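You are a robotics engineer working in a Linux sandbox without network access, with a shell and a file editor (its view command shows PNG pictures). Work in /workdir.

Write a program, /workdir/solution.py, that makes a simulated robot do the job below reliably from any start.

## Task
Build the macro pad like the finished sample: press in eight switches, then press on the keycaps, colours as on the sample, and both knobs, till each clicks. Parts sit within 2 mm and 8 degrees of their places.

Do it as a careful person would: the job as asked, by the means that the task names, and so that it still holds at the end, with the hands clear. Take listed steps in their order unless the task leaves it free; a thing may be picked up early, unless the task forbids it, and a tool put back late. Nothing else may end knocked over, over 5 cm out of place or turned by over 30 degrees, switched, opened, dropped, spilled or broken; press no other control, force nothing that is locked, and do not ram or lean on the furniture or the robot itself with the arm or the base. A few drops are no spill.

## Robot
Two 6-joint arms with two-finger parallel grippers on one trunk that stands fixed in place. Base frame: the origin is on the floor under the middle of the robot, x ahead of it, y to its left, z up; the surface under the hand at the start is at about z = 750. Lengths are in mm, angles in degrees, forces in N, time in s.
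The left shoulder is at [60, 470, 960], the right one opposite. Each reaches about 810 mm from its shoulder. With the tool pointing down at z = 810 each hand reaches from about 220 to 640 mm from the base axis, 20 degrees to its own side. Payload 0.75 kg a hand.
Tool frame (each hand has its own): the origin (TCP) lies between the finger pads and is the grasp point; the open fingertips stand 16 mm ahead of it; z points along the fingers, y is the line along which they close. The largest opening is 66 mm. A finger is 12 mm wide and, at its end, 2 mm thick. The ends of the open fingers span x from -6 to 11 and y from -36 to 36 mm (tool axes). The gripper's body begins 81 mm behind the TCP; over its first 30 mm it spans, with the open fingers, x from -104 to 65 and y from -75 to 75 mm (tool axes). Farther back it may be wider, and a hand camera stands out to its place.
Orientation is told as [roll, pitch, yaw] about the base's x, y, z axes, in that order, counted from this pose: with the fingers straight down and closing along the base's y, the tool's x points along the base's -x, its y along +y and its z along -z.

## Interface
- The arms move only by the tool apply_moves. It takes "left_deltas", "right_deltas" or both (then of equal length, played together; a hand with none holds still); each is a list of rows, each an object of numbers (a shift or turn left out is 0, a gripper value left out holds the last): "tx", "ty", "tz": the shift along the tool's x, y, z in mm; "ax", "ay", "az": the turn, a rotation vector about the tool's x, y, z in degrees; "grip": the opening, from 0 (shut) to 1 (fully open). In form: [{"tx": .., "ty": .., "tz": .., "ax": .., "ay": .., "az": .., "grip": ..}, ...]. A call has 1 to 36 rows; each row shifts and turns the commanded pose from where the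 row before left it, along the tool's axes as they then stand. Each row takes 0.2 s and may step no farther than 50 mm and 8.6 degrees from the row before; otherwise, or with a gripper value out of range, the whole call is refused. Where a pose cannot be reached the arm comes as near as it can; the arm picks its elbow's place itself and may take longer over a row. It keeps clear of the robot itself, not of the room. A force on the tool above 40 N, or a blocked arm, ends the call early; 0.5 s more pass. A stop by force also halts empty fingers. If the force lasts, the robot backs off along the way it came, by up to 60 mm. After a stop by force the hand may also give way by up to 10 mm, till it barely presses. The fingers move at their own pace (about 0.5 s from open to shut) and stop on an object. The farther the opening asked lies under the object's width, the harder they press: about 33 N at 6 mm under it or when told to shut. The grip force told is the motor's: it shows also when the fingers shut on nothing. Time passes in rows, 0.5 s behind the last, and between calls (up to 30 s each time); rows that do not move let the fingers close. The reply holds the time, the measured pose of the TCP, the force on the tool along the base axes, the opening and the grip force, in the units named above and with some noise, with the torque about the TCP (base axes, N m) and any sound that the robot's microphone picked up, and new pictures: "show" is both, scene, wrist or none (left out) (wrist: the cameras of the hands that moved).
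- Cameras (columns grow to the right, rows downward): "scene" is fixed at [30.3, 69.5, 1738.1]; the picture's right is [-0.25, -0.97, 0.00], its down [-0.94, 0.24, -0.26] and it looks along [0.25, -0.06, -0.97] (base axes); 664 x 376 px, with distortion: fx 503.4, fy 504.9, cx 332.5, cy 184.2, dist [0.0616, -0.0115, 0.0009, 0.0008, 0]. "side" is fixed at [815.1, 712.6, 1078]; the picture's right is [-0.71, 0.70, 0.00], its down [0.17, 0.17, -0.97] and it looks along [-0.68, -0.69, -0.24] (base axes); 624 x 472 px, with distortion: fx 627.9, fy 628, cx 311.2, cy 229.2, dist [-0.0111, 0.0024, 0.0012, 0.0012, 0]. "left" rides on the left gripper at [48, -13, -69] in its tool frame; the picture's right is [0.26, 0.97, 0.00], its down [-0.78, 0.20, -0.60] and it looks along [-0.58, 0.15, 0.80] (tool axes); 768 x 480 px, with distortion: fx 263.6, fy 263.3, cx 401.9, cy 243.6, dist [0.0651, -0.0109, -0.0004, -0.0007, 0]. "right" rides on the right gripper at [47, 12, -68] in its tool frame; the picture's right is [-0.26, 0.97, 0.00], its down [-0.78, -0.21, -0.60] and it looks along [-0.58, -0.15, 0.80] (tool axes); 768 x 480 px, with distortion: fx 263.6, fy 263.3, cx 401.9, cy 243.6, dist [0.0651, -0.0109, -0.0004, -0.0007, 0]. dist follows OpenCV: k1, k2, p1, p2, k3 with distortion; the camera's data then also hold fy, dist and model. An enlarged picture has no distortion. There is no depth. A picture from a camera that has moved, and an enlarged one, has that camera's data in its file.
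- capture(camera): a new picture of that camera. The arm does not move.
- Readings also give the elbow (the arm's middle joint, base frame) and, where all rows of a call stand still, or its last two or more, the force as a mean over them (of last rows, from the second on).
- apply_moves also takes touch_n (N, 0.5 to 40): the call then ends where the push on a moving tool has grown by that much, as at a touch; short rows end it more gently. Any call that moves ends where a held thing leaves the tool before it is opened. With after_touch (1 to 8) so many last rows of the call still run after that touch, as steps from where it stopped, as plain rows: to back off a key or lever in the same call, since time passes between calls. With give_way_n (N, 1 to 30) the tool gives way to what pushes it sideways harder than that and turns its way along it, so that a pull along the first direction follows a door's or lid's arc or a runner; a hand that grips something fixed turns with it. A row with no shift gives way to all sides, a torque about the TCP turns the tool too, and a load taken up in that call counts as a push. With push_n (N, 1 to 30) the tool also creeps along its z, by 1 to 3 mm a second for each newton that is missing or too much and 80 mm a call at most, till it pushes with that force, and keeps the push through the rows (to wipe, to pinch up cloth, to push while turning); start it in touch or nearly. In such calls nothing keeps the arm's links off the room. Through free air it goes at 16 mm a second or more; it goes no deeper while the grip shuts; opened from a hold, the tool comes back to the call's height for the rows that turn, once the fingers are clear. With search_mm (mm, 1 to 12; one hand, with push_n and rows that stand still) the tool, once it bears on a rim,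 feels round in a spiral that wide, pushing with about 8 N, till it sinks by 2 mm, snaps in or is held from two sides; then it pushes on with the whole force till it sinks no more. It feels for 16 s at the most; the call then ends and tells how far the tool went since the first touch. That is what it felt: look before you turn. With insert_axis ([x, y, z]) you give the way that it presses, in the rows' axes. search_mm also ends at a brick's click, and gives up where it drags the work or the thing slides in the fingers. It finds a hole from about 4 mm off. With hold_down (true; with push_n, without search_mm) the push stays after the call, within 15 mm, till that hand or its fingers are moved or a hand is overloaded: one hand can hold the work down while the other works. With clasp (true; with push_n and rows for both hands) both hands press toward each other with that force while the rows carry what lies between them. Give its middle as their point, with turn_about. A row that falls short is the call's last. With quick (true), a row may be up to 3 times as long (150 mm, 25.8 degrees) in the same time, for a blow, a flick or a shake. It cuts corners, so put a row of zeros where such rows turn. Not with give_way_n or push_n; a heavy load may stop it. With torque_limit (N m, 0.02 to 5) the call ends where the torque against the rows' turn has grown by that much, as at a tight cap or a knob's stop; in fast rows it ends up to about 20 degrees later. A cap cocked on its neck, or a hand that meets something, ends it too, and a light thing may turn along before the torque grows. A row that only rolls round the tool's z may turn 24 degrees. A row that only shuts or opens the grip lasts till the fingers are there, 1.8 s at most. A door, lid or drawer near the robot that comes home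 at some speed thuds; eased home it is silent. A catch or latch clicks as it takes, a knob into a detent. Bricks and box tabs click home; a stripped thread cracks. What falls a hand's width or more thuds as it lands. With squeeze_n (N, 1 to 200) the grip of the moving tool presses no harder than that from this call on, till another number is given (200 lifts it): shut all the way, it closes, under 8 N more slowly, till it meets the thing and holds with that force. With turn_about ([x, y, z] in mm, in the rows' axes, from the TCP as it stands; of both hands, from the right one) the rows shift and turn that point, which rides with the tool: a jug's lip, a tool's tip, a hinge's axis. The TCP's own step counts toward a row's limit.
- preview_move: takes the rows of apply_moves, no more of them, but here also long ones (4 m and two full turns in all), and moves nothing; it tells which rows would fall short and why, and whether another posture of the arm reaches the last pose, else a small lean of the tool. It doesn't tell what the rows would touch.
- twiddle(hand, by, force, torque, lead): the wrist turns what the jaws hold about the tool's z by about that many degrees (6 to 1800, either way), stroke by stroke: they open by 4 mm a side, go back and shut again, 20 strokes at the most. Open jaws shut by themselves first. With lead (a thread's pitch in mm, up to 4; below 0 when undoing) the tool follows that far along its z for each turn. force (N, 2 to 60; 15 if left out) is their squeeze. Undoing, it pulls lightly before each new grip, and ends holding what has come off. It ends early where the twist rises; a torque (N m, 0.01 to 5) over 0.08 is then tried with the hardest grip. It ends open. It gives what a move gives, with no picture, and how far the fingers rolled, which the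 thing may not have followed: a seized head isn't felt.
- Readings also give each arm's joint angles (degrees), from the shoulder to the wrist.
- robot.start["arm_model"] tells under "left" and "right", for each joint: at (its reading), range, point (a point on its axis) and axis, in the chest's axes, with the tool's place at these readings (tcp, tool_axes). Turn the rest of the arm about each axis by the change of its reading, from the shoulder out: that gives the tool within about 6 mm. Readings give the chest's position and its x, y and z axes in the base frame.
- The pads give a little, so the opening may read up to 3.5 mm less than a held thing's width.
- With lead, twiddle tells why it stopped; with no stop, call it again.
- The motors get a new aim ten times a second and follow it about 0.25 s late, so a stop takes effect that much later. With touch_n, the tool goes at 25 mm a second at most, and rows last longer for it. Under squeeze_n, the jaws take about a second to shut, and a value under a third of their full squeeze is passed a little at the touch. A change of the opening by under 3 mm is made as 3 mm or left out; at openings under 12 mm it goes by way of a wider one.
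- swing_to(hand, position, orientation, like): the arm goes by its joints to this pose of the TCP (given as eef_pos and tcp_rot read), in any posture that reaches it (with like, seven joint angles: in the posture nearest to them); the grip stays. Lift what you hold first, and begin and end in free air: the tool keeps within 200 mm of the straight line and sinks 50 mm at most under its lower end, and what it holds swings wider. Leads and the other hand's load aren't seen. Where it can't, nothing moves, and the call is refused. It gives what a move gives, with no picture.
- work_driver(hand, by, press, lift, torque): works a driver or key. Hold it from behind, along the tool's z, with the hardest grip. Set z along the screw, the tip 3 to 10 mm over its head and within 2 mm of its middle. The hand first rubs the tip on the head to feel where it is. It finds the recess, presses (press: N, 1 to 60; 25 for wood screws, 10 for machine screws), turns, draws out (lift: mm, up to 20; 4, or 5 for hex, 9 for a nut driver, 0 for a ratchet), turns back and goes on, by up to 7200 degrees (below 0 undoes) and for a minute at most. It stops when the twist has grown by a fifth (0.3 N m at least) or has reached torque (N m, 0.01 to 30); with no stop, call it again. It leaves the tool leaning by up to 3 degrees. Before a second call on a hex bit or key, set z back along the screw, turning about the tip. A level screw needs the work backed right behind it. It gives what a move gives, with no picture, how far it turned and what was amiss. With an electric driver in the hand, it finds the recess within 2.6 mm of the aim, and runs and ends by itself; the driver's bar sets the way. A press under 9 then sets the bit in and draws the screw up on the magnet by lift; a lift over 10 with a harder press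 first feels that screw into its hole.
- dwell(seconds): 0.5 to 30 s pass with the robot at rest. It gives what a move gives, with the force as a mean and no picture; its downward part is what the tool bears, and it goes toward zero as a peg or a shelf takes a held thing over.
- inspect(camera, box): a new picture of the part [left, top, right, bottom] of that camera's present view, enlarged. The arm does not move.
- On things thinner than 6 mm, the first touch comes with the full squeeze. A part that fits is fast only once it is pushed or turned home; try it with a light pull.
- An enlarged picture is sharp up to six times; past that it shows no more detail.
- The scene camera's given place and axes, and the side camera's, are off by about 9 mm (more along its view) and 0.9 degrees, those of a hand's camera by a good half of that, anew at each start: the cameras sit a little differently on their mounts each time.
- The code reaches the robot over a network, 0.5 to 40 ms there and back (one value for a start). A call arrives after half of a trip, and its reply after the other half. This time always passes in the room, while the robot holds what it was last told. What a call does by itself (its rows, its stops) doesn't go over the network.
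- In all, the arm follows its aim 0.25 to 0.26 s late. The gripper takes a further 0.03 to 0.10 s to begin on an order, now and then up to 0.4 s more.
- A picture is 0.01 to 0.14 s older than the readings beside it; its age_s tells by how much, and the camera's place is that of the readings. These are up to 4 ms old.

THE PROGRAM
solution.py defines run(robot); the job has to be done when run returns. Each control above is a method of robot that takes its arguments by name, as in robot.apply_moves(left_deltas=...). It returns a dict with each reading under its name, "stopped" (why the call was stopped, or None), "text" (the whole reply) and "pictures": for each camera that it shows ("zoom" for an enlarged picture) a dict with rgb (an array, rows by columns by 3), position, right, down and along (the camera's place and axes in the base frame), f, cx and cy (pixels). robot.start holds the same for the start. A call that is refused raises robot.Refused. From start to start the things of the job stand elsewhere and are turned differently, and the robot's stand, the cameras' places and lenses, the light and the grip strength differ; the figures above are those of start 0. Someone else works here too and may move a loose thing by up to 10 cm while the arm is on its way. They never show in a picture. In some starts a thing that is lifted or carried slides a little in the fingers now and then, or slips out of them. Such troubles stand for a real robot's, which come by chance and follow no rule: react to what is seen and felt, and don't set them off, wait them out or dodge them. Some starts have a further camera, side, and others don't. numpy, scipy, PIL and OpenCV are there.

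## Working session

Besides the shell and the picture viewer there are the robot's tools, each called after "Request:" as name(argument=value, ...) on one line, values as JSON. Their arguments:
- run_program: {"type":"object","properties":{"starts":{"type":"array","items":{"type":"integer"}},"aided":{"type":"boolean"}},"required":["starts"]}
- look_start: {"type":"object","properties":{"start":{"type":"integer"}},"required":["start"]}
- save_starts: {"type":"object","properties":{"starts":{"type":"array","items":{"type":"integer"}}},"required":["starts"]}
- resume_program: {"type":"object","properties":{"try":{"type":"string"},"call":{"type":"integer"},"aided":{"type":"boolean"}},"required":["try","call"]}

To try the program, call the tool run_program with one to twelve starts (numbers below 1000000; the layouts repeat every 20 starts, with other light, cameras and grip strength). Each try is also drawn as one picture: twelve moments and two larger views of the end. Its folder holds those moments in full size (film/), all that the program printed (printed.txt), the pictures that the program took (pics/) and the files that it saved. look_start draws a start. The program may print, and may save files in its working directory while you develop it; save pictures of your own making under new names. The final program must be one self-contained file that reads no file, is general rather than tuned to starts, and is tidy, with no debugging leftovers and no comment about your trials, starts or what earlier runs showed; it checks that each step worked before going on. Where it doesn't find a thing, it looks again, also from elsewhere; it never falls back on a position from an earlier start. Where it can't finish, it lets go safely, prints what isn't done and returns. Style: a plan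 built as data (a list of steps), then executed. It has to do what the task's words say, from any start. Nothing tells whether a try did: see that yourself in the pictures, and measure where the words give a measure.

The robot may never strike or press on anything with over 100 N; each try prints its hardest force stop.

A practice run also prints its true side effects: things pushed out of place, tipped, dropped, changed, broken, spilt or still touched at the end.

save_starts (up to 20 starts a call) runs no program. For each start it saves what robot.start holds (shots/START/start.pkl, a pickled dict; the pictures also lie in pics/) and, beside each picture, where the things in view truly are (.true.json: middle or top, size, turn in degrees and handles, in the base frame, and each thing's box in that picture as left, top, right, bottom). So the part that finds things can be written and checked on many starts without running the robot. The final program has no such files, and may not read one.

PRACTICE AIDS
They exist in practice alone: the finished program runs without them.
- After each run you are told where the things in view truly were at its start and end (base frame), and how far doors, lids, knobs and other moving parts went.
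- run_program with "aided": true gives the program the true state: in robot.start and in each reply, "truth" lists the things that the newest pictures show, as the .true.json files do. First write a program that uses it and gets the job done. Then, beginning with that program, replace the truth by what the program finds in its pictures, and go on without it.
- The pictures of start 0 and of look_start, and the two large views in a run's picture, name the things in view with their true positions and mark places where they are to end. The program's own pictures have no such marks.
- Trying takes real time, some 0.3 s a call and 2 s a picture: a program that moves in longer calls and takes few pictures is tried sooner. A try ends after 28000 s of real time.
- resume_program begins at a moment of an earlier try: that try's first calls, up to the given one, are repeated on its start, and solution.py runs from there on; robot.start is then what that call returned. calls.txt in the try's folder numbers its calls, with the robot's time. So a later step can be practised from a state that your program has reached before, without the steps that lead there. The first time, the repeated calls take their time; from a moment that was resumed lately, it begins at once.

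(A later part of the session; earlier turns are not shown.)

Request:
run_program(starts=[2000,2001,2002,2003,2004,2005,2006,2007,2008,2009,2010,2011])

```text
start 2000: the program ran to its end; ended at 1609 s after 1291 calls; force stops 0; side effects: none; picture: runs/042_start2000/film.png
truly, at the start (base frame, mm): macro pad case middle [411.0, 113.0, 765.0], turned -81.0 degrees; key switch middle [257.0, 90.0, 758.0], turned 14.0 degrees; red blank keycap middle [359.0, -159.0, 755.0], turned 97.0 degrees; key switch middle [248.0, 283.0, 758.0], turned -62.0 degrees; white blank keycap middle [293.0, -94.0, 760.0], turned -177.0 degrees; key switch middle [467.0, 324.0, 758.0], turned 106.0 degrees; teal blank keycap middle [286.0, -225.0, 755.0], turned 29.0 degrees; key switch middle [494.0, 133.0, 758.0], turned 38.0 degrees; yellow blank keycap middle [290.0, 239.0, 755.0], turned 11.0 degrees; key switch middle [441.0, 219.0, 758.0], turned 11.0 degrees; teal blank keycap middle [260.0, 46.0, 755.0], turned 175.0 degrees; key switch middle [310.0, 357.0, 758.0], turned 115.0 degrees; yellow blank keycap middle [351.0, -203.0, 755.0], turned -147.0 degrees; key switch middle [256.0, 432.0, 758.0], turned 20.0 degrees; white blank keycap middle [357.0, 214.0, 755.0], turned -72.0 degrees; key switch middle [226.0, 379.0, 758.0], turned 21.0 degrees
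truly, at the end (base frame, mm): macro pad case middle [408.0, 115.0, 765.0], turned -79.0 degrees; key switch middle [373.0, 154.0, 771.0], turned 101.0 degrees; red blank keycap middle [426.0, 165.0, 779.0], turned -170.0 degrees; key switch middle [426.0, 165.0, 771.0], turned 11.0 degrees; white blank keycap middle [454.0, 250.0, 755.0], turned -112.0 degrees; key switch middle [384.0, 98.0, 771.0], turned 11.0 degrees; teal blank keycap middle [286.0, -225.0, 755.0], turned 29.0 degrees; key switch middle [377.0, 136.0, 771.0], turned 102.0 degrees; yellow blank keycap middle [377.0, 136.0, 779.0], turned -79.0 degrees; key switch middle [380.0, 117.0, 771.0], turned -79.0 degrees; teal blank keycap middle [373.0, 154.0, 779.0], turned 102.0 degrees; key switch middle [433.0, 127.0, 771.0], turned -169.0 degrees; yellow blank keycap middle [351.0, -203.0, 755.0], turned -147.0 degrees; key switch middle [430.0, 146.0, 771.0], turned -169.0 degrees; white blank keycap middle [380.0, 117.0, 779.0], turned -169.0 degrees; key switch middle [437.0, 109.0, 771.0], turned 101.0 degrees
press home switch 5: the part doesn't sit in switch 5
press home switch 6: the switch isn't where it was seen
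press home cap 6: the left hand was stopped in row 12 (left hand): the held thing left the tool; the commanded pose is now the measured one
press home cap 6: the cap isn't where it was seen
press home cap 6: the cap isn't where it was seen
press home cap 6: the cap isn't where it was seen
press home cap 6: the cap isn't where it was seen
press home cap 6: the cap isn't where it was seen
press home cap 6: the cap isn't where it was seen
press home cap 6: the cap isn't where it was seen
press home cap 6: the cap isn't where it was seen
press home cap 6: the cap isn't where it was seen
Not done: press home cap 6; press home cap 7; press home cap 8; press home knob 1; press home knob 2; compare the pad with the sample

start 2001: the program ran to its end; ended at 3775 s after 2271 calls; force stops 0; side effects: none; picture: runs/042_start2001/film.png
truly, at the start (base frame, mm): macro pad case middle [505.0, 42.0, 765.0], turned -92.0 degrees; key switch middle [609.0, 232.0, 758.0], turned -176.0 degrees; red blank keycap middle [468.0, -247.0, 755.0], turned -120.0 degrees; key switch middle [596.0, -28.0, 758.0], turned -116.0 degrees; white blank keycap middle [474.0, -291.0, 755.0], turned 139.0 degrees; key switch middle [422.0, 10.0, 758.0], turned -102.0 degrees; teal blank keycap middle [420.0, -297.0, 755.0], turned 58.0 degrees; key switch middle [332.0, 64.0, 758.0], turned -79.0 degrees; yellow blank keycap middle [414.0, 69.0, 755.0], turned -178.0 degrees; key switch middle [604.0, 112.0, 758.0], turned -44.0 degrees; teal blank keycap middle [395.0, -191.0, 760.0], turned 143.0 degrees; key switch middle [375.0, -83.0, 763.0], turned 36.0 degrees; yellow blank keycap middle [376.0, 156.0, 755.0], turned 47.0 degrees; key switch middle [484.0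, 322.0, 758.0], turned 123.0 degrees; white blank keycap middle [385.0, 7.0, 755.0], turned 132.0 degrees; key switch middle [345.0, 105.0, 758.0], turned 170.0 degrees
truly, at the end (base frame, mm): macro pad case middle [505.0, 42.0, 765.0], turned -92.0 degrees; key switch middle [533.0, 87.0, 771.0], turned 88.0 degrees; red blank keycap middle [468.0, -247.0, 755.0], turned -120.0 degrees; key switch middle [532.0, 49.0, 771.0], turned 178.0 degrees; white blank keycap middle [474.0, -291.0, 755.0], turned 139.0 degrees; key switch middle [478.0, 31.0, 771.0], turned 178.0 degrees; teal blank keycap middle [420.0, -297.0, 755.0], turned 58.0 degrees; key switch middle [479.0, 88.0, 771.0], turned 178.0 degrees; yellow blank keycap middle [414.0, 69.0, 755.0], turned -178.0 degrees; key switch middle [682.0, 74.0, 758.0], turned -45.0 degrees; teal blank keycap middle [394.0, -187.0, 760.0], turned 145.0 degrees; key switch middle [533.0, 68.0, 771.0], turned -1.0 degrees; yellow blank keycap middle [376.0, 156.0, 755.0], turned 47.0 degrees; key switch middle [478.0, 50.0, 771.0], turned 178.0 degrees; white blank keycap middle [385.0, 7.0, 755.0], turned 132.0 degrees; key switch middle [479.0, 69.0, 771.0], turned -92.0 degrees
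press home switch 6: switch 6 can't be reached with the part held like this
press home switch 6: the switch isn't where it was seen
press home switch 6: switch 6 can't be reached with the part held like this
press home switch 6: the part sits too deep in the fingers
press home switch 6: the part sits too deep in the fingers
press home switch 6: the part sits too deep in the fingers
press home switch 8: no hand can bring a part to switch 8
press home switch 8: no hand can bring a part to switch 8
press home switch 8: no hand can bring a part to switch 8
press home switch 8: the switch isn't where it was seen
press home switch 8: the switch isn't where it was seen
press home switch 8: the switch isn't where it was seen
press home switch 8: the switch isn't where it was seen
press home switch 8: the switch isn't where it was seen
press home switch 8: the switch isn't where it was seen
press home switch 8: the switch isn't where it was seen
Not done: press home switch 8; press home cap 1; press home cap 2; press home cap 3; press home cap 4; press home cap 5; press home cap 6; press home cap 7; press home cap 8; press home knob 1; press home knob 2; compare the pad with the sample

start 2002: the program ran to its end; ended at 939 s after 787 calls; force stops 0; side effects: none; picture: runs/042_start2002/film.png
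truly, at the start (base frame, mm): macro pad case middle [398.0, 114.0, 765.0], turned -82.0 degrees; key switch middle [271.0, 119.0, 758.0], turned -91.0 degrees; red blank keycap middle [337.0, -197.0, 755.0], turned 46.0 degrees; key switch middle [484.0, 413.0, 758.0], turned 2.0 degrees; white blank keycap middle [298.0, 73.0, 755.0], turned -103.0 degrees; key switch middle [443.0, 420.0, 758.0], turned -126.0 degrees; teal blank keycap middle [262.0, -86.0, 760.0], turned 162.0 degrees; key switch middle [329.0, 460.0, 758.0], turned 166.0 degrees; yellow blank keycap middle [473.0, 252.0, 755.0], turned -42.0 degrees; key switch middle [310.0, 166.0, 758.0], turned 15.0 degrees; teal blank keycap middle [379.0, -137.0, 755.0], turned -136.0 degrees; key switch middle [231.0, 93.0, 758.0], turned 130.0 degrees; yellow blank keycap middle [236.0, 256.0, 755.0], turned -21.0 degrees; key switch middle [241.0, 159.0, 758.0], turned -90.0 degrees; white blank keycap middle [242.0, 0.0, 760.0], turned 120.0 degrees; key switch middle [502.0, 362.0, 758.0], turned 25.0 degrees
truly, at the end (base frame, mm): macro pad case middle [395.0, 117.0, 765.0], turned -82.0 degrees; key switch middle [362.0, 157.0, 771.0], turned 7.0 degrees; red blank keycap middle [370.0, 101.0, 779.0], turned -171.0 degrees; key switch middle [370.0, 101.0, 771.0], turned -82.0 degrees; white blank keycap middle [419.0, 146.0, 779.0], turned -170.0 degrees; key switch middle [368.0, 120.0, 771.0], turned -82.0 degrees; teal blank keycap middle [362.0, 157.0, 779.0], turned -172.0 degrees; key switch middle [365.0, 138.0, 771.0], turned -172.0 degrees; yellow blank keycap middle [365.0, 138.0, 779.0], turned 9.0 degrees; key switch middle [419.0, 146.0, 771.0], turned -82.0 degrees; teal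 blank keycap middle [421.0, 127.0, 779.0], turned 9.0 degrees; key switch middle [424.0, 108.0, 771.0], turned -172.0 degrees; yellow blank keycap middle [424.0, 108.0, 779.0], turned 9.0 degrees; key switch middle [421.0, 127.0, 771.0], turned -172.0 degrees; white blank keycap middle [368.0, 120.0, 779.0], turned -171.0 degrees; key switch middle [416.0, 165.0, 771.0], turned 97.0 degrees
press home switch 3: the switch isn't where it was seen
The macro pad is built.

start 2003: the program ran to its end; ended at 1130 s after 881 calls; force stops 0; side effects: none; picture: runs/042_start2003/film.png
truly, at the start (base frame, mm): macro pad case middle [501.0, 86.0, 765.0], turned -90.0 degrees; key switch middle [335.0, 306.0, 758.0], turned 154.0 degrees; red blank keycap middle [410.0, 102.0, 755.0], turned -34.0 degrees; key switch middle [408.0, 211.0, 758.0], turned 156.0 degrees; white blank keycap middle [338.0, 32.0, 755.0], turned -14.0 degrees; key switch middle [489.0, -8.0, 758.0], turned 93.0 degrees; teal blank keycap middle [338.0, -192.0, 760.0], turned -178.0 degrees; key switch middle [359.0, -131.0, 763.0], turned 68.0 degrees; yellow blank keycap middle [396.0, 262.0, 755.0], turned 142.0 degrees; key switch middle [396.0, 52.0, 758.0], turned 72.0 degrees; teal blank keycap middle [385.0, -238.0, 760.0], turned 55.0 degrees; key switch middle [520.0, 367.0, 758.0], turned 3.0 degrees; yellow blank keycap middle [444.0, -196.0, 755.0], turned 72.0 degrees; key switch middle [354.0, 249.0, 758.0], turned 102.0 degrees; white blank keycap middle [410.0, -32.0, 755.0], turned 95.0 degrees; key switch middle [658.0, 197.0, 758.0], turned -30.0 degrees
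truly, at the end (base frame, mm): macro pad case middle [499.0, 91.0, 765.0], turned -91.0 degrees; key switch middle [526.0, 135.0, 771.0], turned 179.0 degrees; red blank keycap middle [472.0, 79.0, 779.0], turned 0.0 degrees; key switch middle [472.0, 98.0, 771.0], turned 89.0 degrees; white blank keycap middle [472.0, 98.0, 779.0], turned -89.0 degrees; key switch middle [526.0, 97.0, 771.0], turned 89.0 degrees; teal blank keycap middle [526.0, 97.0, 779.0], turned -179.0 degrees; key switch middle [526.0, 116.0, 771.0], turned 89.0 degrees; yellow blank keycap middle [472.0, 117.0, 779.0], turned 180.0 degrees; key switch middle [472.0, 117.0, 771.0], turned 89.0 degrees; teal blank keycap middle [472.0, 136.0, 779.0], turned 0.0 degrees; key switch middle [472.0, 136.0, 771.0], turned -1.0 degrees; yellow blank keycap middle [526.0, 78.0, 779.0], turned 180.0 degrees; key switch middle [472.0, 79.0, 771.0], turned 179.0 degrees; white blank keycap middle [526.0, 116.0, 779.0], turned 89.0 degrees; key switch middle [526.0, 78.0, 771.0], turned -91.0 degrees
press home cap 8: something is in the left hand's way
The macro pad is built.

start 2004: the program ran to its end; ended at 1015 s after 811 calls; force stops 0; side effects: none; picture: runs/042_start2004/film.png
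truly, at the start (base frame, mm): macro pad case middle [418.0, 154.0, 765.0], turned -86.0 degrees; key switch middle [313.0, 189.0, 758.0], turned 178.0 degrees; red blank keycap middle [243.0, -159.0, 759.0], turned 149.0 degrees; key switch middle [314.0, 55.0, 758.0], turned -101.0 degrees; white blank keycap middle [296.0, -202.0, 755.0], turned 169.0 degrees; key switch middle [474.0, 276.0, 758.0], turned -140.0 degrees; teal blank keycap middle [245.0, -221.0, 755.0], turned -13.0 degrees; key switch middle [500.0, 57.0, 758.0], turned 175.0 degrees; yellow blank keycap middle [259.0, 221.0, 755.0], turned -79.0 degrees; key switch middle [227.0, 430.0, 758.0], turned 32.0 degrees; teal blank keycap middle [373.0, -138.0, 755.0], turned -101.0 degrees; key switch middle [220.0, 113.0, 758.0], turned -151.0 degrees; yellow blank keycap middle [310.0, 145.0, 755.0], turned -24.0 degrees; key switch middle [350.0, 427.0, 758.0], turned -123.0 degrees; white blank keycap middle [356.0, -181.0, 755.0], turned 130.0 degrees; key switch middle [238.0, 184.0, 758.0], turned 19.0 degrees
truly, at the end (base frame, mm): macro pad case middle [416.0, 156.0, 765.0], turned -87.0 degrees; key switch middle [390.0, 142.0, 771.0], turned -176.0 degrees; red blank keycap middle [440.0, 203.0, 779.0], turned -175.0 degrees; key switch middle [386.0, 199.0, 771.0], turned -87.0 degrees; white blank keycap middle [441.0, 184.0, 779.0], turned 4.0 degrees; key switch middle [388.0, 161.0, 771.0], turned -87.0 degrees; teal blank keycap middle [442.0, 165.0, 779.0], turned 4.0 degrees; key switch middle [442.0, 165.0, 771.0], turned 93.0 degrees; yellow blank keycap middle [443.0, 146.0, 779.0], turned 4.0 degrees; key switch middle [441.0, 184.0, 771.0], turned 93.0 degrees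; teal blank keycap middle [386.0, 199.0, 779.0], turned -85.0 degrees; key switch middle [443.0, 146.0, 771.0], turned -87.0 degrees; yellow blank keycap middle [387.0, 180.0, 779.0], turned 4.0 degrees; key switch middle [387.0, 180.0, 771.0], turned -87.0 degrees; white blank keycap middle [388.0, 161.0, 779.0], turned -86.0 degrees; key switch middle [440.0, 203.0, 771.0], turned 93.0 degrees
press home switch 3: the switch isn't where it was seen
The macro pad is built.

start 2005: the program ran to its end; ended at 920 s after 790 calls; force stops 0; side effects: none; picture: runs/042_start2005/film.png
truly, at the start (base frame, mm): macro pad case middle [445.0, 230.0, 765.0], turned -90.0 degrees; key switch middle [416.0, 572.0, 758.0], turned 148.0 degrees; red blank keycap middle [380.0, 10.0, 760.0], turned -14.0 degrees; key switch middle [516.0, 331.0, 758.0], turned -71.0 degrees; white blank keycap middle [417.0, -45.0, 755.0], turned -10.0 degrees; key switch middle [599.0, 435.0, 758.0], turned 114.0 degrees; teal blank keycap middle [327.0, 245.0, 755.0], turned 1.0 degrees; key switch middle [378.0, 327.0, 758.0], turned -135.0 degrees; yellow blank keycap middle [336.0, 84.0, 760.0], turned 47.0 degrees; key switch middle [555.0, 389.0, 758.0], turned 147.0 degrees; teal blank keycap middle [387.0, -95.0, 755.0], turned -168.0 degrees; key switch middle [359.0, 489.0, 758.0], turned -128.0 degrees; yellow blank keycap middle [267.0, 2.0, 755.0], turned -174.0 degrees; key switch middle [325.0, 309.0, 758.0], turned 24.0 degrees; white blank keycap middle [322.0, 2.0, 760.0], turned -126.0 degrees; key switch middle [543.0, 499.0, 758.0], turned -32.0 degrees
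truly, at the end (base frame, mm): macro pad case middle [441.0, 233.0, 765.0], turned -90.0 degrees; key switch middle [468.0, 240.0, 771.0], turned 180.0 degrees; red blank keycap middle [468.0, 278.0, 779.0], turned 1.0 degrees; key switch middle [414.0, 259.0, 771.0], turned 0.0 degrees; white blank keycap middle [468.0, 259.0, 779.0], turned 0.0 degrees; key switch middle [414.0, 278.0, 771.0], turned 90.0 degrees; teal blank keycap middle [414.0, 278.0, 779.0], turned 90.0 degrees; key switch middle [415.0, 221.0, 771.0], turned -90.0 degrees; yellow blank keycap middle [469.0, 221.0, 779.0], turned 91.0 degrees; key switch middle [414.0, 240.0, 771.0], turned -179.0 degrees; teal blank keycap middle [468.0, 240.0, 779.0], turned 0.0 degrees; key switch middle [468.0, 259.0, 771.0], turned -90.0 degrees; yellow blank keycap middle [414.0, 259.0, 779.0], turned -89.0 degrees; key switch middle [468.0, 278.0, 771.0], turned 90.0 degrees; white blank keycap middle [414.0, 240.0, 779.0], turned -90.0 degrees; key switch middle [469.0, 221.0, 771.0], turned 0.0 degrees
The macro pad is built.

start 2006: the program ran to its end; ended at 1068 s after 924 calls; force stops 0; side effects: none; picture: runs/042_start2006/film.png
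truly, at the start (base frame, mm): macro pad case middle [391.0, 165.0, 765.0], turned -172.0 degrees; key switch middle [321.0, 353.0, 758.0], turned 98.0 degrees; red blank keycap middle [360.0, -19.0, 760.0], turned 34.0 degrees; key switch middle [298.0, 298.0, 758.0], turned -22.0 degrees; white blank keycap middle [360.0, 71.0, 760.0], turned 149.0 degrees; key switch middle [597.0, 379.0, 758.0], turned -141.0 degrees; teal blank keycap middle [423.0, -120.0, 755.0], turned -127.0 degrees; key switch middle [330.0, 455.0, 758.0], turned 61.0 degrees; yellow blank keycap middle [504.0, 216.0, 755.0], turned 122.0 degrees; key switch middle [388.0, 561.0, 758.0], turned 162.0 degrees; teal blank keycap middle [329.0, -148.0, 755.0], turned -61.0 degrees; key switch middle [512.0, 135.0, 758.0], turned -80.0 degrees; yellow blank keycap middle [322.0, -82.0, 760.0], turned 116.0 degrees; key switch middle [482.0, 277.0, 758.0], turned -135.0 degrees; white blank keycap middle [328.0, 254.0, 755.0], turned -175.0 degrees; key switch middle [418.0, 259.0, 758.0], turned -35.0 degrees
truly, at the end (base frame, mm): macro pad case middle [385.0, 171.0, 765.0], turned -175.0 degrees; key switch middle [427.0, 202.0, 771.0], turned 5.0 degrees; red blank keycap middle [432.0, 148.0, 779.0], turned 5.0 degrees; key switch middle [370.0, 197.0, 771.0], turned 6.0 degrees; white blank keycap middle [413.0, 147.0, 779.0], turned -86.0 degrees; key switch middle [394.0, 145.0, 771.0], turned -175.0 degrees; teal blank keycap middle [427.0, 202.0, 779.0], turned -84.0 degrees; key switch middle [432.0, 148.0, 771.0], turned 95.0 degrees; yellow blank keycap middle [408.0, 200.0, 779.0], turned 96.0 degrees; key switch middle [413.0, 147.0, 771.0], turned -175.0 degrees;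 teal blank keycap middle [394.0, 145.0, 779.0], turned 6.0 degrees; key switch middle [375.0, 143.0, 771.0], turned -85.0 degrees; yellow blank keycap middle [375.0, 143.0, 779.0], turned -173.0 degrees; key switch middle [389.0, 199.0, 771.0], turned -175.0 degrees; white blank keycap middle [389.0, 199.0, 779.0], turned -174.0 degrees; key switch middle [408.0, 200.0, 771.0], turned -85.0 degrees
The macro pad is built.

start 2007: the program ran to its end; ended at 1284 s after 1057 calls; force stops 0; side effects: none; picture: runs/042_start2007/film.png
truly, at the start (base frame, mm): macro pad case middle [395.0, 30.0, 765.0], turned -90.0 degrees; key switch middle [460.0, 195.0, 758.0], turned 132.0 degrees; red blank keycap middle [328.0, -318.0, 755.0], turned 178.0 degrees; key switch middle [489.0, -21.0, 758.0], turned 149.0 degrees; white blank keycap middle [317.0, -159.0, 760.0], turned 51.0 degrees; key switch middle [291.0, 375.0, 758.0], turned -132.0 degrees; teal blank keycap middle [305.0, 126.0, 755.0], turned -54.0 degrees; key switch middle [421.0, 119.0, 758.0], turned 87.0 degrees; yellow blank keycap middle [373.0, -240.0, 755.0], turned 155.0 degrees; key switch middle [480.0, 19.0, 758.0], turned 132.0 degrees; teal blank keycap middle [380.0, -286.0, 755.0], turned -123.0 degrees; key switch middle [316.0, 40.0, 758.0], turned -31.0 degrees; yellow blank keycap middle [240.0, -309.0, 755.0], turned -105.0 degrees; key switch middle [492.0, 273.0, 758.0], turned 7.0 degrees; white blank keycap middle [240.0, -23.0, 755.0], turned -11.0 degrees; key switch middle [230.0, 59.0, 758.0], turned -45.0 degrees
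truly, at the end (base frame, mm): macro pad case middle [389.0, 37.0, 765.0], turned -91.0 degrees; key switch middle [362.0, 26.0, 771.0], turned 179.0 degrees; red blank keycap middle [417.0, 82.0, 779.0], turned -2.0 degrees; key switch middle [416.0, 25.0, 771.0], turned 179.0 degrees; white blank keycap middle [417.0, 63.0, 779.0], turned 89.0 degrees; key switch middle [363.0, 83.0, 771.0], turned -91.0 degrees; teal blank keycap middle [363.0, 83.0, 779.0], turned 0.0 degrees; key switch middle [362.0, 45.0, 771.0], turned 88.0 degrees; yellow blank keycap middle [363.0, 64.0, 779.0], turned -92.0 degrees; key switch middle [417.0, 63.0, 771.0], turned 89.0 degrees; teal blank keycap middle [416.0, 44.0, 779.0], turned -1.0 degrees; key switch middle [363.0, 64.0, 771.0], turned -1.0 degrees; yellow blank keycap middle [416.0, 25.0, 779.0], turned 179.0 degrees; key switch middle [417.0, 82.0, 771.0], turned 88.0 degrees; white blank keycap middle [362.0, 45.0, 779.0], turned 89.0 degrees; key switch middle [416.0, 44.0, 771.0], turned 89.0 degrees
press home switch 6: the part sits too deep in the fingers
press home switch 7: the part doesn't sit in switch 7
The macro pad is built.

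start 2008: the program ran to its end; ended at 1092 s after 873 calls; force stops 0; side effects: none; picture: runs/042_start2008/film.png
truly, at the start (base frame, mm): macro pad case middle [397.0, 84.0, 765.0], turned -88.0 degrees; key switch middle [307.0, 150.0, 758.0], turned 17.0 degrees; red blank keycap middle [294.0, 67.0, 755.0], turned -83.0 degrees; key switch middle [479.0, 266.0, 758.0], turned 94.0 degrees; white blank keycap middle [255.0, -249.0, 755.0], turned 30.0 degrees; key switch middle [225.0, 356.0, 758.0], turned 178.0 degrees; teal blank keycap middle [237.0, -27.0, 758.0], turned 139.0 degrees; key switch middle [410.0, 365.0, 758.0], turned -103.0 degrees; yellow blank keycap middle [362.0, -202.0, 755.0], turned -97.0 degrees; key switch middle [478.0, 35.0, 758.0], turned 177.0 degrees; teal blank keycap middle [321.0, -240.0, 755.0], turned 50.0 degrees; key switch middle [271.0, 298.0, 758.0], turned 37.0 degrees; yellow blank keycap middle [265.0, -152.0, 760.0], turned -117.0 degrees; key switch middle [248.0, 191.0, 758.0], turned -90.0 degrees; white blank keycap middle [537.0, 165.0, 755.0], turned -26.0 degrees; key switch middle [444.0, 182.0, 758.0], turned 70.0 degrees
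truly, at the end (base frame, mm): macro pad case middle [398.0, 86.0, 765.0], turned -89.0 degrees; key switch middle [371.0, 130.0, 771.0], turned 91.0 degrees; red blank keycap middle [371.0, 73.0, 779.0], turned -179.0 degrees; key switch middle [371.0, 73.0, 771.0], turned 1.0 degrees; white blank keycap middle [425.0, 112.0, 779.0], turned 92.0 degrees; key switch middle [425.0, 93.0, 771.0], turned 91.0 degrees; teal blank keycap middle [425.0, 93.0, 779.0], turned 90.0 degrees; key switch middle [371.0, 92.0, 771.0], turned -89.0 degrees; yellow blank keycap middle [425.0, 74.0, 779.0], turned -176.0 degrees; key switch middle [425.0, 74.0, 771.0], turned 91.0 degrees; teal blank keycap middle [371.0, 130.0, 779.0], turned -179.0 degrees; key switch middle [425.0, 131.0, 771.0], turned 91.0 degrees; yellow blank keycap middle [371.0, 111.0, 779.0], turned -89.0 degrees; key switch middle [425.0, 112.0, 771.0], turned 1.0 degrees; white blank keycap middle [371.0, 92.0, 779.0], turned -89.0 degrees; key switch middle [371.0, 111.0, 771.0], turned 91.0 degrees
press home cap 7: the cap isn't where it was seen
press home cap 7: something is in the left hand's way
The macro pad is built.

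start 2009: the program ran to its end; ended at 862 s after 724 calls; force stops 0; side effects: none; picture: runs/042_start2009/film.png
truly, at the start (base frame, mm): macro pad case middle [430.0, 76.0, 765.0], turned 89.0 degrees; key switch middle [521.0, 121.0, 758.0], turned 150.0 degrees; red blank keycap middle [412.0, -245.0, 755.0], turned 178.0 degrees; key switch middle [371.0, -14.0, 758.0], turned 143.0 degrees; white blank keycap middle [363.0, -256.0, 755.0], turned -91.0 degrees; key switch middle [345.0, 141.0, 758.0], turned 118.0 degrees; teal blank keycap middle [306.0, 44.0, 755.0], turned 160.0 degrees; key switch middle [352.0, 43.0, 758.0], turned 118.0 degrees; yellow blank keycap middle [291.0, 117.0, 755.0], turned -5.0 degrees; key switch middle [395.0, 415.0, 758.0], turned -104.0 degrees; teal blank keycap middle [342.0, -217.0, 760.0], turned -11.0 degrees; key switch middle [342.0, 191.0, 758.0], turned 94.0 degrees; yellow blank keycap middle [332.0, 101.0, 755.0], turned 20.0 degrees; key switch middle [667.0, 303.0, 758.0], turned -73.0 degrees; white blank keycap middle [301.0, -4.0, 755.0], turned -1.0 degrees; key switch middle [542.0, 238.0, 758.0], turned 124.0 degrees
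truly, at the end (base frame, mm): macro pad case middle [429.0, 77.0, 765.0], turned 88.0 degrees; key switch middle [401.0, 52.0, 771.0], turned 88.0 degrees; red blank keycap middle [400.0, 32.0, 779.0], turned -93.0 degrees; key switch middle [402.0, 71.0, 771.0], turned 89.0 degrees; white blank keycap middle [401.0, 52.0, 779.0], turned 88.0 degrees; key switch middle [456.0, 69.0, 771.0], turned -2.0 degrees; teal blank keycap middle [454.0, 31.0, 779.0], turned 178.0 degrees; key switch middle [455.0, 50.0, 771.0], turned 178.0 degrees; yellow blank keycap middle [402.0, 90.0, 779.0], turned -92.0 degrees; key switch middle [400.0, 32.0, 771.0], turned 178.0 degrees; teal blank keycap middle [402.0, 71.0, 779.0], turned 178.0 degrees; key switch middle [454.0, 31.0, 771.0], turned -2.0 degrees; yellow blank keycap middle [455.0, 50.0, 779.0], turned -91.0 degrees; key switch middle [402.0, 90.0, 771.0], turned -2.0 degrees; white blank keycap middle [456.0, 69.0, 779.0], turned -91.0 degrees; key switch middle [456.0, 88.0, 771.0], turned 178.0 degrees
The macro pad is built.

start 2010: the program ran to its end; ended at 813 s after 677 calls; force stops 0; side effects: none; picture: runs/042_start2010/film.png
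truly, at the start (base frame, mm): macro pad case middle [379.0, 10.0, 765.0], turned 10.0 degrees; key switch middle [536.0, 117.0, 758.0], turned 157.0 degrees; red blank keycap middle [352.0, -236.0, 755.0], turned -4.0 degrees; key switch middle [230.0, 20.0, 758.0], turned 46.0 degrees; white blank keycap middle [302.0, -305.0, 755.0], turned 166.0 degrees; key switch middle [295.0, -88.0, 763.0], turned -137.0 degrees; teal blank keycap middle [346.0, -291.0, 755.0], turned 16.0 degrees; key switch middle [475.0, 192.0, 758.0], turned 108.0 degrees; yellow blank keycap middle [245.0, -200.0, 760.0], turned 112.0 degrees; key switch middle [296.0, 208.0, 758.0], turned 81.0 degrees; teal blank keycap middle [240.0, -43.0, 755.0], turned -26.0 degrees; key switch middle [471.0, 131.0, 758.0], turned -37.0 degrees; yellow blank keycap middle [287.0, -256.0, 760.0], turned 171.0 degrees; key switch middle [276.0, 14.0, 758.0], turned 46.0 degrees; white blank keycap middle [249.0, 88.0, 755.0], turned 130.0 degrees; key switch middle [316.0, 105.0, 758.0], turned -167.0 degrees
truly, at the end (base frame, mm): macro pad case middle [377.0, 11.0, 765.0], turned 10.0 degrees; key switch middle [384.0, 39.0, 771.0], turned -170.0 degrees; red blank keycap middle [394.0, -14.0, 779.0], turned -81.0 degrees; key switch middle [375.0, -17.0, 771.0], turned -80.0 degrees; white blank keycap middle [375.0, -17.0, 779.0], turned -170.0 degrees; key switch middle [356.0, -21.0, 771.0], turned -170.0 degrees; teal blank keycap middle [338.0, -24.0, 779.0], turned 10.0 degrees; key switch middle [328.0, 29.0, 771.0], turned 100.0 degrees; yellow blank keycap middle [384.0, 39.0, 779.0], turned -80.0 degrees; key switch middle [347.0, 33.0, 771.0], turned 11.0 degrees; teal blank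 keycap middle [365.0, 36.0, 779.0], turned 11.0 degrees; key switch middle [365.0, 36.0, 771.0], turned -80.0 degrees; yellow blank keycap middle [356.0, -21.0, 779.0], turned -170.0 degrees; key switch middle [338.0, -24.0, 771.0], turned 100.0 degrees; white blank keycap middle [347.0, 33.0, 779.0], turned 101.0 degrees; key switch middle [394.0, -14.0, 771.0], turned 100.0 degrees
The macro pad is built.

start 2011: the program ran to its end; ended at 1170 s after 937 calls; force stops 0; side effects: none; picture: runs/042_start2011/film.png
truly, at the start (base frame, mm): macro pad case middle [453.0, 10.0, 765.0], turned -83.0 degrees; key switch middle [560.0, 205.0, 758.0], turned -48.0 degrees; red blank keycap middle [293.0, -31.0, 755.0], turned 101.0 degrees; key switch middle [373.0, 86.0, 758.0], turned 144.0 degrees; white blank keycap middle [371.0, 25.0, 755.0], turned 152.0 degrees; key switch middle [362.0, -17.0, 758.0], turned -97.0 degrees; teal blank keycap middle [423.0, -237.0, 755.0], turned 134.0 degrees; key switch middle [537.0, 284.0, 758.0], turned 106.0 degrees; yellow blank keycap middle [290.0, -301.0, 755.0], turned -7.0 degrees; key switch middle [501.0, 204.0, 758.0], turned 166.0 degrees; teal blank keycap middle [278.0, -182.0, 759.0], turned -123.0 degrees; key switch middle [340.0, 365.0, 758.0], turned 147.0 degrees; yellow blank keycap middle [325.0, -241.0, 760.0], turned -78.0 degrees; key switch middle [325.0, 62.0, 758.0], turned 102.0 degrees; white blank keycap middle [286.0, 11.0, 755.0], turned -39.0 degrees; key switch middle [579.0, 112.0, 758.0], turned -54.0 degrees
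truly, at the end (base frame, mm): macro pad case middle [450.0, 12.0, 765.0], turned -83.0 degrees; key switch middle [422.0, 16.0, 771.0], turned -84.0 degrees; red blank keycap middle [471.0, 60.0, 779.0], turned 97.0 degrees; key switch middle [420.0, 35.0, 771.0], turned 6.0 degrees; white blank keycap middle [474.0, 41.0, 779.0], turned -173.0 degrees; key switch middle [424.0, -3.0, 771.0], turned 7.0 degrees; teal blank keycap middle [418.0, 53.0, 779.0], turned 7.0 degrees; key switch middle [471.0, 60.0, 771.0], turned -173.0 degrees; yellow blank keycap middle [420.0, 35.0, 779.0], turned -172.0 degrees; key switch middle [474.0, 41.0, 771.0], turned -173.0 degrees; teal blank keycap middle [476.0, 22.0, 779.0], turned -82.0 degrees; key switch middle [476.0, 22.0, 771.0], turned -173.0 degrees; yellow blank keycap middle [478.0, 3.0, 779.0], turned -174.0 degrees; key switch middle [418.0, 53.0, 771.0], turned 7.0 degrees; white blank keycap middle [422.0, 16.0, 779.0], turned 8.0 degrees; key switch middle [478.0, 3.0, 771.0], turned -83.0 degrees
press home switch 8: the part doesn't sit in switch 8
The macro pad is built.
```

```bash
cd /workdir; ls runs/042_start2000/pics | wc -l; ls runs/042_start2001/pics | wc -l; ls runs/042_start2000/pics | tail -4; tail -5 runs/042_start2000/calls.txt | cut -c1-200; grep -n "left the tool" runs/042_start2000/calls.txt | cut -c1-200; cat src/35_find.py
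```

```text
1534
3308
998_zoom.json
998_zoom.png
999_zoom.json
999_zoom.png
1287 1600.6 s inspect
1288 1604.6 s apply_moves
1289 1604.7 s inspect
1290 1604.9 s inspect
1291 1609.1 s apply_moves
# ---------------------------------------------------------------- finding things in pictures

SURE = {SWITCH: 0.5, CAP: 0.63, KNOB: 0.63}  # the score from which on a fit tells what the thing is
SURE_FALLEN = {SWITCH: 0.52, CAP: 0.55, KNOB: 0.57}
RESTING_TILTS = {SWITCH: (80, 104, 139, 180), CAP: (101, 180), KNOB: (90, 180)}


class Map:
    """A view redrawn as if from straight above, true to scale at one level. Rows run along x, columns along y."""

    def __init__(self, view, centre, half, scale):
        x, y = (np.arange(-h, h, 1 / scale) for h in half)
        self.points = np.stack(np.meshgrid(x, y, [0.0], indexing="ij"), -1)[:, :, 0] + centre
        self.scale = scale
        view = view.reduced(centre, 1.4 * scale)
        pixels = view.project(self.points)
        self.valid = view.inside(pixels, 1)
        self.rgb = view.read(pixels, view.rgb).astype(np.float32)

    def offsets(self, half):
        """The x and y (mm) of the cells of a square filter."""
        steps = np.arange(-int(half * self.scale), int(half * self.scale) + 1) / self.scale
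        return np.stack(np.meshgrid(steps, steps, indexing="ij"), -1)

    def mean(self, image, mask):
        """The image's mean under a mask, for each place of the mask."""
        return cv2.filter2D(image, -1, (mask / mask.sum()).astype(np.float32), borderType=cv2.BORDER_REPLICATE)

    def peaks(self, merit, floor, spacing):
        """The cells where the merit is highest within spacing mm, best first."""
        size = 2 * int(spacing * self.scale) + 1
        tops = (merit == cv2.dilate(merit, np.ones((size, size)))) & (merit > floor) & self.valid
        return sorted(map(tuple, np.argwhere(tops)), key=lambda cell: -merit[cell])


def pad_guesses(view, centre):
    """Rough poses of whatever has a pad's blue rim."""
    top = Map(view, np.r_[centre[:2], PLATE_TOP], (260, 340), 0.5)
    blueness = np.clip(np.log((top.rgb[..., 2] + 8) / (top.rgb[..., 0] + 8)), -0.4, 0.3) * top.valid
    yaws = np.arange(0, 180, 6)
    merits = []
    for yaw in yaws:
        beyond = (abs(top.offsets(100) @ rot([0, 0, yaw])[:2, :2]) - CASE_HALF).max(-1)
        merits.append(top.mean(blueness, abs(beyond + 4) < 4) - top.mean(blueness, abs(beyond - 10) < 6))
    merits = np.array(merits)
    return [flat_pose(top.points[cell], yaws[merits[:, cell[0], cell[1]].argmax()])
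            for cell in top.peaks(merits.max(0), 0.2, 40)[:4]]


def fit_pad(view, shape, guesses, blockers=(), reach=12.0):
    """Coarse to fine, so that the camera's pose may be some degrees off."""
    centre = guesses[0][:3, 3]
    coarse = view.reduced(centre, 1.0)
    fit = max((locate(coarse, shape, guess, information([15, 15, 8], [4, 4, 8]), blockers, reach) for guess in guesses),
              key=lambda f: f.score)
    return unslipped(view, shape, fit, blockers)


def unslipped(view, shape, fit, blockers):
    """Refine a pad's fit, trying also one key's pitch to either side, where many of its edges match as well."""
    coarse = view.reduced(fit.pose[:3, 3], 2.0)
    starts = [fit.pose @ pose([shift, 0, 0]) for shift in (0, -PITCH, PITCH)]
    fit = max((refine(coarse, shape, T, T, information(10, 5), blockers) for T in starts), key=lambda f: f.score)
    return refine(view, shape, fit.pose, fit.pose, information(10, 5), blockers)


def tones(rgb):
    """Redness, blueness and brightness, on scales on which shading and wood grain are small."""
    r, g, b = np.moveaxis(np.log(np.asarray(rgb, np.float32) + 12), -1, 0)
    return np.stack([r - g, 0.7 * (b - g), 0.35 * np.maximum(r, g)], -1)


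def spots(view, centre, half, level, dark):
    """Places where something light, or dark, of a part's size stands out from all around it; the clearest first."""
    top = Map(view, np.r_[centre[:2], level], half, 1.0)
    image = tones(top.rgb)
    sharp, smooth = cv2.GaussianBlur(image, (0, 0), 0.9), cv2.GaussianBlur(image, (0, 0), 2.4)
    contrasts = []
    for direction in np.radians(np.arange(0, 360, 36)):
        step = np.float32([[1, 0, 19 * np.cos(direction)], [0, 1, 19 * np.sin(direction)]])
        difference = sharp - cv2.warpAffine(smooth, step, smooth.shape[1::-1], borderMode=cv2.BORDER_REPLICATE)
        contrasts.append(np.linalg.norm(difference, axis=-1))
    light = np.clip(1 + (sharp[..., 2] - np.median(sharp[top.valid, 2]) + 0.1) / 0.15, 0, 1)
    merit = np.sort(contrasts, axis=0)[1:4].mean(0) * (1 - light if dark else light)
    merit = cv2.GaussianBlur(top.mean(merit, np.linalg.norm(top.offsets(7), axis=-1) < 7), (0, 0), 2.0)
    return [(top.points[cell], merit[cell]) for cell in top.peaks(merit, 0.09, 9)]


def upright(shape, point):
    """Poses of a part that stands with its middle at a point, at every turn that looks different."""
    return [flat_pose(point - shape.centre, yaw) for yaw in ([0] if shape is KNOB else [0, 30, 60])]


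def tumbled(shape, view, point, floor):
    """Poses of a part that is seen at a point and lies on its side or upside down."""
    poses = []
    for tilt in RESTING_TILTS[shape]:
        period = 360 if tilt < 180 else 1 if shape is KNOB else 90
        for yaw in range(0, period, 15 if shape is KNOB else 30):
            R = rot([0, 0, yaw]) @ rot([tilt, 0, 0])
            height = ((shape.centre - shape.corners) @ R[2]).max()
            poses.append(pose(view.on_level(view.project(point), floor + height) - R @ shape.centre, R))
    return poses


def unsunk(view, shape, T):
    """The pose, moved toward the eye as far as it has the part lie within the desk."""
    sight = view.eye - apply(T, shape.centre)
    return shifted(T, max(0.0, DESK - 1 - apply(T, shape.corners)[:, 2].min()) * sight / sight[2])


def tilted(shape, T, degrees, ways):
    """The pose tilted about the part's middle in so many directions."""
    turns = [rot([0, 0, yaw]) @ [degrees, 0, 0] for yaw in np.arange(ways) * 360 / ways]
    return [moved(T @ pose(shape.centre), np.r_[0, 0, 0, turn]) @ pose(-shape.centre) for turn in turns]


def fit_part(view, shape, guesses, blockers=(), reach=6.0, depths=(0,), slack=(2.0, 6.0)):
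    """The best fit from several guesses, each tried at several depths. The slack is in height and in tilt."""
    centre = apply(guesses[0], shape.centre)
    coarse = view.reduced(centre, 3.0)
    held = information([10, 10, 0.5 * slack[0]], [0.5 * slack[1], 0.5 * slack[1], 15])
    loose = information([10, 10, 2 * slack[0]], [slack[1], slack[1], 15])
    fits = [locate(coarse, shape, shifted(guess, depth * unit(centre - view.eye)), held, blockers, reach, 2)
            for guess in guesses for depth in depths]
    starts = [fit.pose for fit in sorted(fits, key=lambda f: -f.score)[:3]]
    finer = view.reduced(centre, 6.0)
    fits = [refine(finer, shape, T, T, loose, blockers) for T in starts]
    best = max(fits, key=lambda f: f.score).pose
    top = apply(best, shape.height * UP)
    for depth in (-3, -1.5, 1.5, 3):  # edges that lie close together are easily mixed up at a wrong depth
        T = shifted(best, depth * unit(top - view.eye))
        fits.append(refine(finer, shape, T, T, held, blockers, (3, 2)))
    starts = [fit.pose for fit in sorted(fits, key=lambda f: -f.score)[:3]]
    fit = max((refine(view, shape, T, T, loose, blockers) for T in starts), key=lambda f: f.score)
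    if not stands(fit.pose):
        fit.score -= min(0.2, discord(view, shape, fit.pose))
    return fit


def tints(view, T, solid, grow, others=()):
    """The tones along a body's outline, drawn in or out by a factor, where the other bodies don't hide it."""
    middle, eye = solid.corners.mean(0), apply(inv(T), view.eye)
    points = middle + grow * (solid.outline(eye, 2.0)[:, :3] - middle)
    seen = ~np.any([np.zeros(len(points), bool)] + [other.hides(points, eye, 0) for other in others], axis=0)
    return tones(view.read(view.project(apply(T, points))[None], view.rgb)[0])[seen]


def discord(view, shape, T):
    """How badly the colours suit a fallen part, whose few edges are easily met by chance."""
    if shape is SWITCH:
        base, flange, top = shape.solids[:3]
        black, white = tints(view, T, base, 0.7, [flange, top]), tints(view, T, top, 0.75, [base, flange])
        lit, faults = 1.75, []
        if len(white) > 5:
            lit = np.percentile(white[:, 2], 75)
            faults += [1.75 - lit, 3 * (norm(np.median(white[white[:, 2] >= lit, :2], axis=0)) - 0.11)]
        if len(black) > 5:
            faults.append(np.percentile(black[:, 2], 25) + 0.25 - lit)
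    else:
        inside, outside = tints(view, T, shape.hull, 0.6), tints(view, T, shape.hull, 1.4)
        own = np.r_[np.median(inside[:, :2], axis=0), np.percentile(inside[:, 2], 75)]
        contrast = np.percentile(np.linalg.norm(outside - own, axis=1), 30)
        faults = [own[1] + 0.42] if shape is KNOB else [2 * (0.15 - contrast), 1.8 - own[2] - 0.3 * norm(own[:2])]
    return np.maximum(faults, 0).sum()


def face(view, T, height, half=5.0):
    """The colours on a square in the middle of a part's top, 0.25 mm apart."""
    steps = np.arange(-half, half + 0.1, 0.25)
    points = np.stack(np.meshgrid(steps, steps, [height]), -1)[:, :, 0]
    return view.read(view.project(apply(T, points)), view.rgb)


def hues(rgb):
    """Colours whatever their brightness: near zero for white, else of length one."""
    tone = tones(rgb)[..., :2]
    return tone / np.maximum(np.linalg.norm(tone, axis=-1, keepdims=True), 0.45)


def hue(view, T):
    """The colour of a cap."""
    return hues(np.median(face(view, T, CAP.height if stands(T) else CAP.centre[2]), axis=(0, 1)))


def painted_out(view, pad, things):
    """The view with each (shape, pose, hue) on a pad painted like its plate, as far as it shows that hue, if any."""
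    rgb, seen = view.rgb.copy(), hues(view.rgb)
    paint = np.median(view.read(view.project(apply(pad, edges(ring(CASE_HALF - 4, 0, 0))[None, :, :3])), rgb), (0, 1))
    for shape, T, colour in things:
        corners = view.project(apply(T, shape.centre + 1.3 * (shape.corners - shape.centre)))
        mask = cv2.fillConvexPoly(np.zeros(rgb.shape[:2], np.uint8), cv2.convexHull(corners.astype(np.int32)), 1) > 0
        if colour is not None:
            mask[mask] = np.linalg.norm(seen[mask] - colour, axis=-1) < 0.6
        rgb[mask] = paint
    return View({"rgb": rgb, "f": view.f, "cx": view.centre[0], "cy": view.centre[1]}, view.camera)


def hue_if_seen(view, T, blockers):
    """A cap's hue; not a number if its top is hidden."""
    corners = apply(T, ring(5.0, 0, CAP.height, steps=1))
    hidden = view.covered(corners, blockers, 2).any() or not view.inside(view.project(corners)).all()
    return np.full(2, np.nan) if hidden else hue(view, T)


def lettering(view, T):
    """How strongly thin strokes show on a cap's top."""
    grey = cv2.GaussianBlur(np.log(face(view, T, CAP.height, 5.5).mean(-1, dtype=np.float32) + 20), (0, 0), 1.0)
    closed, opened = (cv2.morphologyEx(grey, way, np.ones((7, 7))) for way in (cv2.MORPH_CLOSE, cv2.MORPH_OPEN))
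    return np.percentile(closed - opened, 96) if stands(T) else 0.0


def margin(shape, fit):
    """By how much a fit is better than those that other things get."""
    return fit.score - (SURE if stands(fit.pose) else SURE_FALLEN)[shape] - max(0.0, 0.75 - fit.visible)


def identify(view, point, floor, blockers, astray=(), reach=7.0):
    """The shape and the fit that best explain what is seen at a point. The shapes that are astray may have fallen."""
    def guesses(shape, lift):
        return upright(shape, view.on_level(view.project(point), floor + lift + shape.centre[2]))

    fits = {shape: fit_part(view, shape, guesses(shape, 2), blockers, reach, (-3, 3) if shape is KNOB else (0,))
            for shape in SURE}
    if max(margin(*item) for item in fits.items()) < 0.06:
        for shape in [shape for shape in fits if fits[shape].score > 0.25]:
            leaning = [T for guess in guesses(shape, 4) for T in tilted(shape, guess, 22, 6)]
            other = fit_part(view, shape, leaning, blockers, reach, slack=(2, 12))
            fits[shape] = max(fits[shape], other, key=lambda fit: fit.score)
    found = list(fits.items())
    if max(margin(*item) for item in found) < 0.12:
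        found += [(shape, fit_part(view, shape, tumbled(shape, view, point, floor), blockers, reach + 1, slack=(2, 8)))
                  for shape in astray]
    return max(found, key=lambda item: margin(*item))


def oddness(top, radius):
    """For each cell of a map, how much the colour within the radius differs from the prevailing one."""
    tone = cv2.GaussianBlur(tones(top.rgb)[..., :2], (0, 0), 0.5 * radius * top.scale)
    return np.linalg.norm(tone - np.median(tone[top.valid], axis=0), axis=-1)


def roughness(top, radius):
    """For each cell of a map, how much the most striking feature within the radius stands out."""
    image = cv2.GaussianBlur(tones(top.rgb), (0, 0), 1.5 * top.scale)
    detail = np.linalg.norm(image - cv2.GaussianBlur(image, (0, 0), 6 * top.scale), axis=-1)
    dark = image[..., 2] < np.median(image[top.valid, 2]) - 0.25
    detail[dark | ~top.valid] = 1
    return cv2.dilate(detail, (np.linalg.norm(top.offsets(radius), axis=-1) <= radius).astype(np.uint8))
```

View /workdir/runs/042_start2000/film.png

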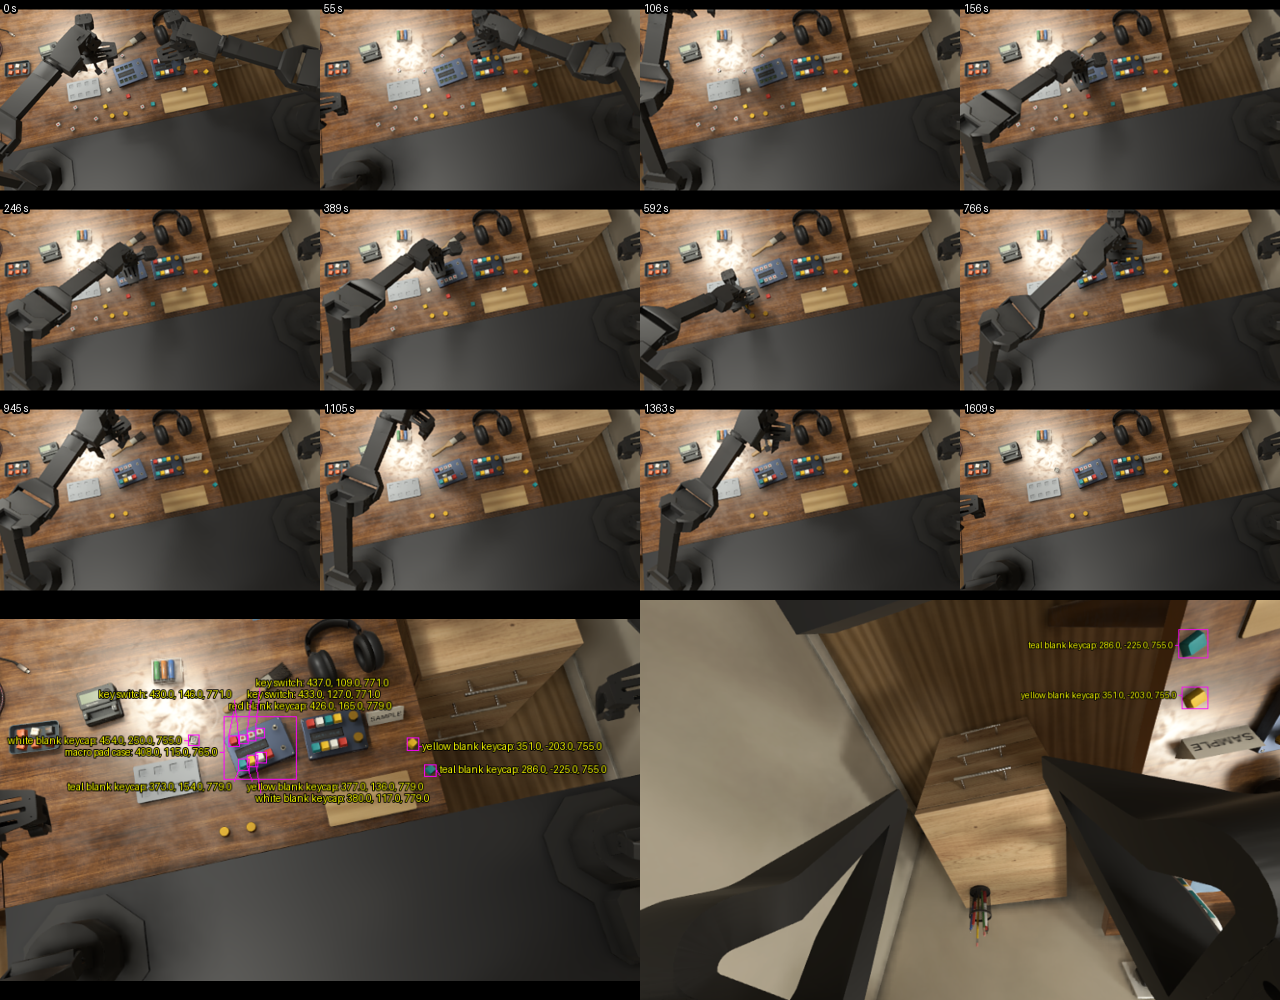

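```bash
cd /workdir && cat dev/f646.py | head -50; cat runs/042_start2000/pics/998_zoom.json | head -c 900; echo; awk '{print $4}' runs/042_start2000/calls.txt | sort | uniq -c; cat dev/core.py
```

```text
import sys,glob,json,os
import numpy as np,cv2
d='runs/039_start646/pics'
P=np.array([445,26,773.])
out=[]
for f in sorted(glob.glob(d+'/*_zoom.json'),key=lambda p:int(os.path.basename(p).split('_')[0])):
    n=int(os.path.basename(f).split('_')[0])
    if n<780: continue
    j=json.load(open(f)); R=np.array([j['right'],j['down'],j['along']]); p=R@(P-j['position'])
    if p[2]<10: continue
    u=p[:2]/p[2]*j['f']+[j['cx'],j['cy']]
    if 150<u[0]<620 and 90<u[1]<390: out.append((n,round(j['f']/p[2],1)))
print(len(out),out[:80])
{"position": [317.6, 154.4, 1060.2], "right": [-0.002, 0.9996, 0.0266], "down": [0.8728, -0.0112, 0.488], "along": [0.4881, 0.0242, -0.8725], "f": 1588.8, "cx": 662.5, "cy": 465.3, "age_s": 0.054}
    513 apply_moves
    763 inspect
     15 swing_to
import glob,sys,pickle,time
sys.path.insert(0,'/workdir/dev')
for f in sorted(glob.glob('/workdir/src/[0-8]*.py')): exec(compile(open(f).read(),f,'exec'),globals())
from plot import grid,panel
np.set_printoptions(suppress=True,linewidth=200,precision=2)
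def cam_of(p):
    u,_,vt=np.linalg.svd(np.array([p['right'],p['down'],p['along']]).T); return pose(p['position'],u@vt)
def show(view,items,blockers=(),z=1,crop=None,txt=''):
    im=cv2.resize(view.rgb[...,::-1],None,fx=z,fy=z,interpolation=cv2.INTER_AREA if z<1 else cv2.INTER_CUBIC).copy()
    for k,(shape,T) in enumerate(items):
        rows=shape.samples(T,view.eye); P=apply(T,rows[:,:3]); P=P[~view.covered(P,[b for b in blockers if b[1] is not T])]
        for u in (view.project(P)+.5)*z-.5:
            if abs(u).max()<5000: cv2.circle(im,(int(u[0]*16),int(u[1]*16)),13,[(0,255,0),(255,0,255),(255,255,0)][k%3],-1,cv2.LINE_AA,4)
    if crop:
        c=(view.project(apply(items[0][1],items[0][0].centre))*z).astype(int); c=np.clip(c,crop,np.maximum(crop,np.array(im.shape[1::-1])-crop)); im=im[c[1]-crop:c[1]+crop,c[0]-crop:c[0]+crop].copy()
    cv2.putText(im,txt,(3,14),0,.45,(0,0,0),3);cv2.putText(im,txt,(3,14),0,.45,(255,255,0))
    return im
```

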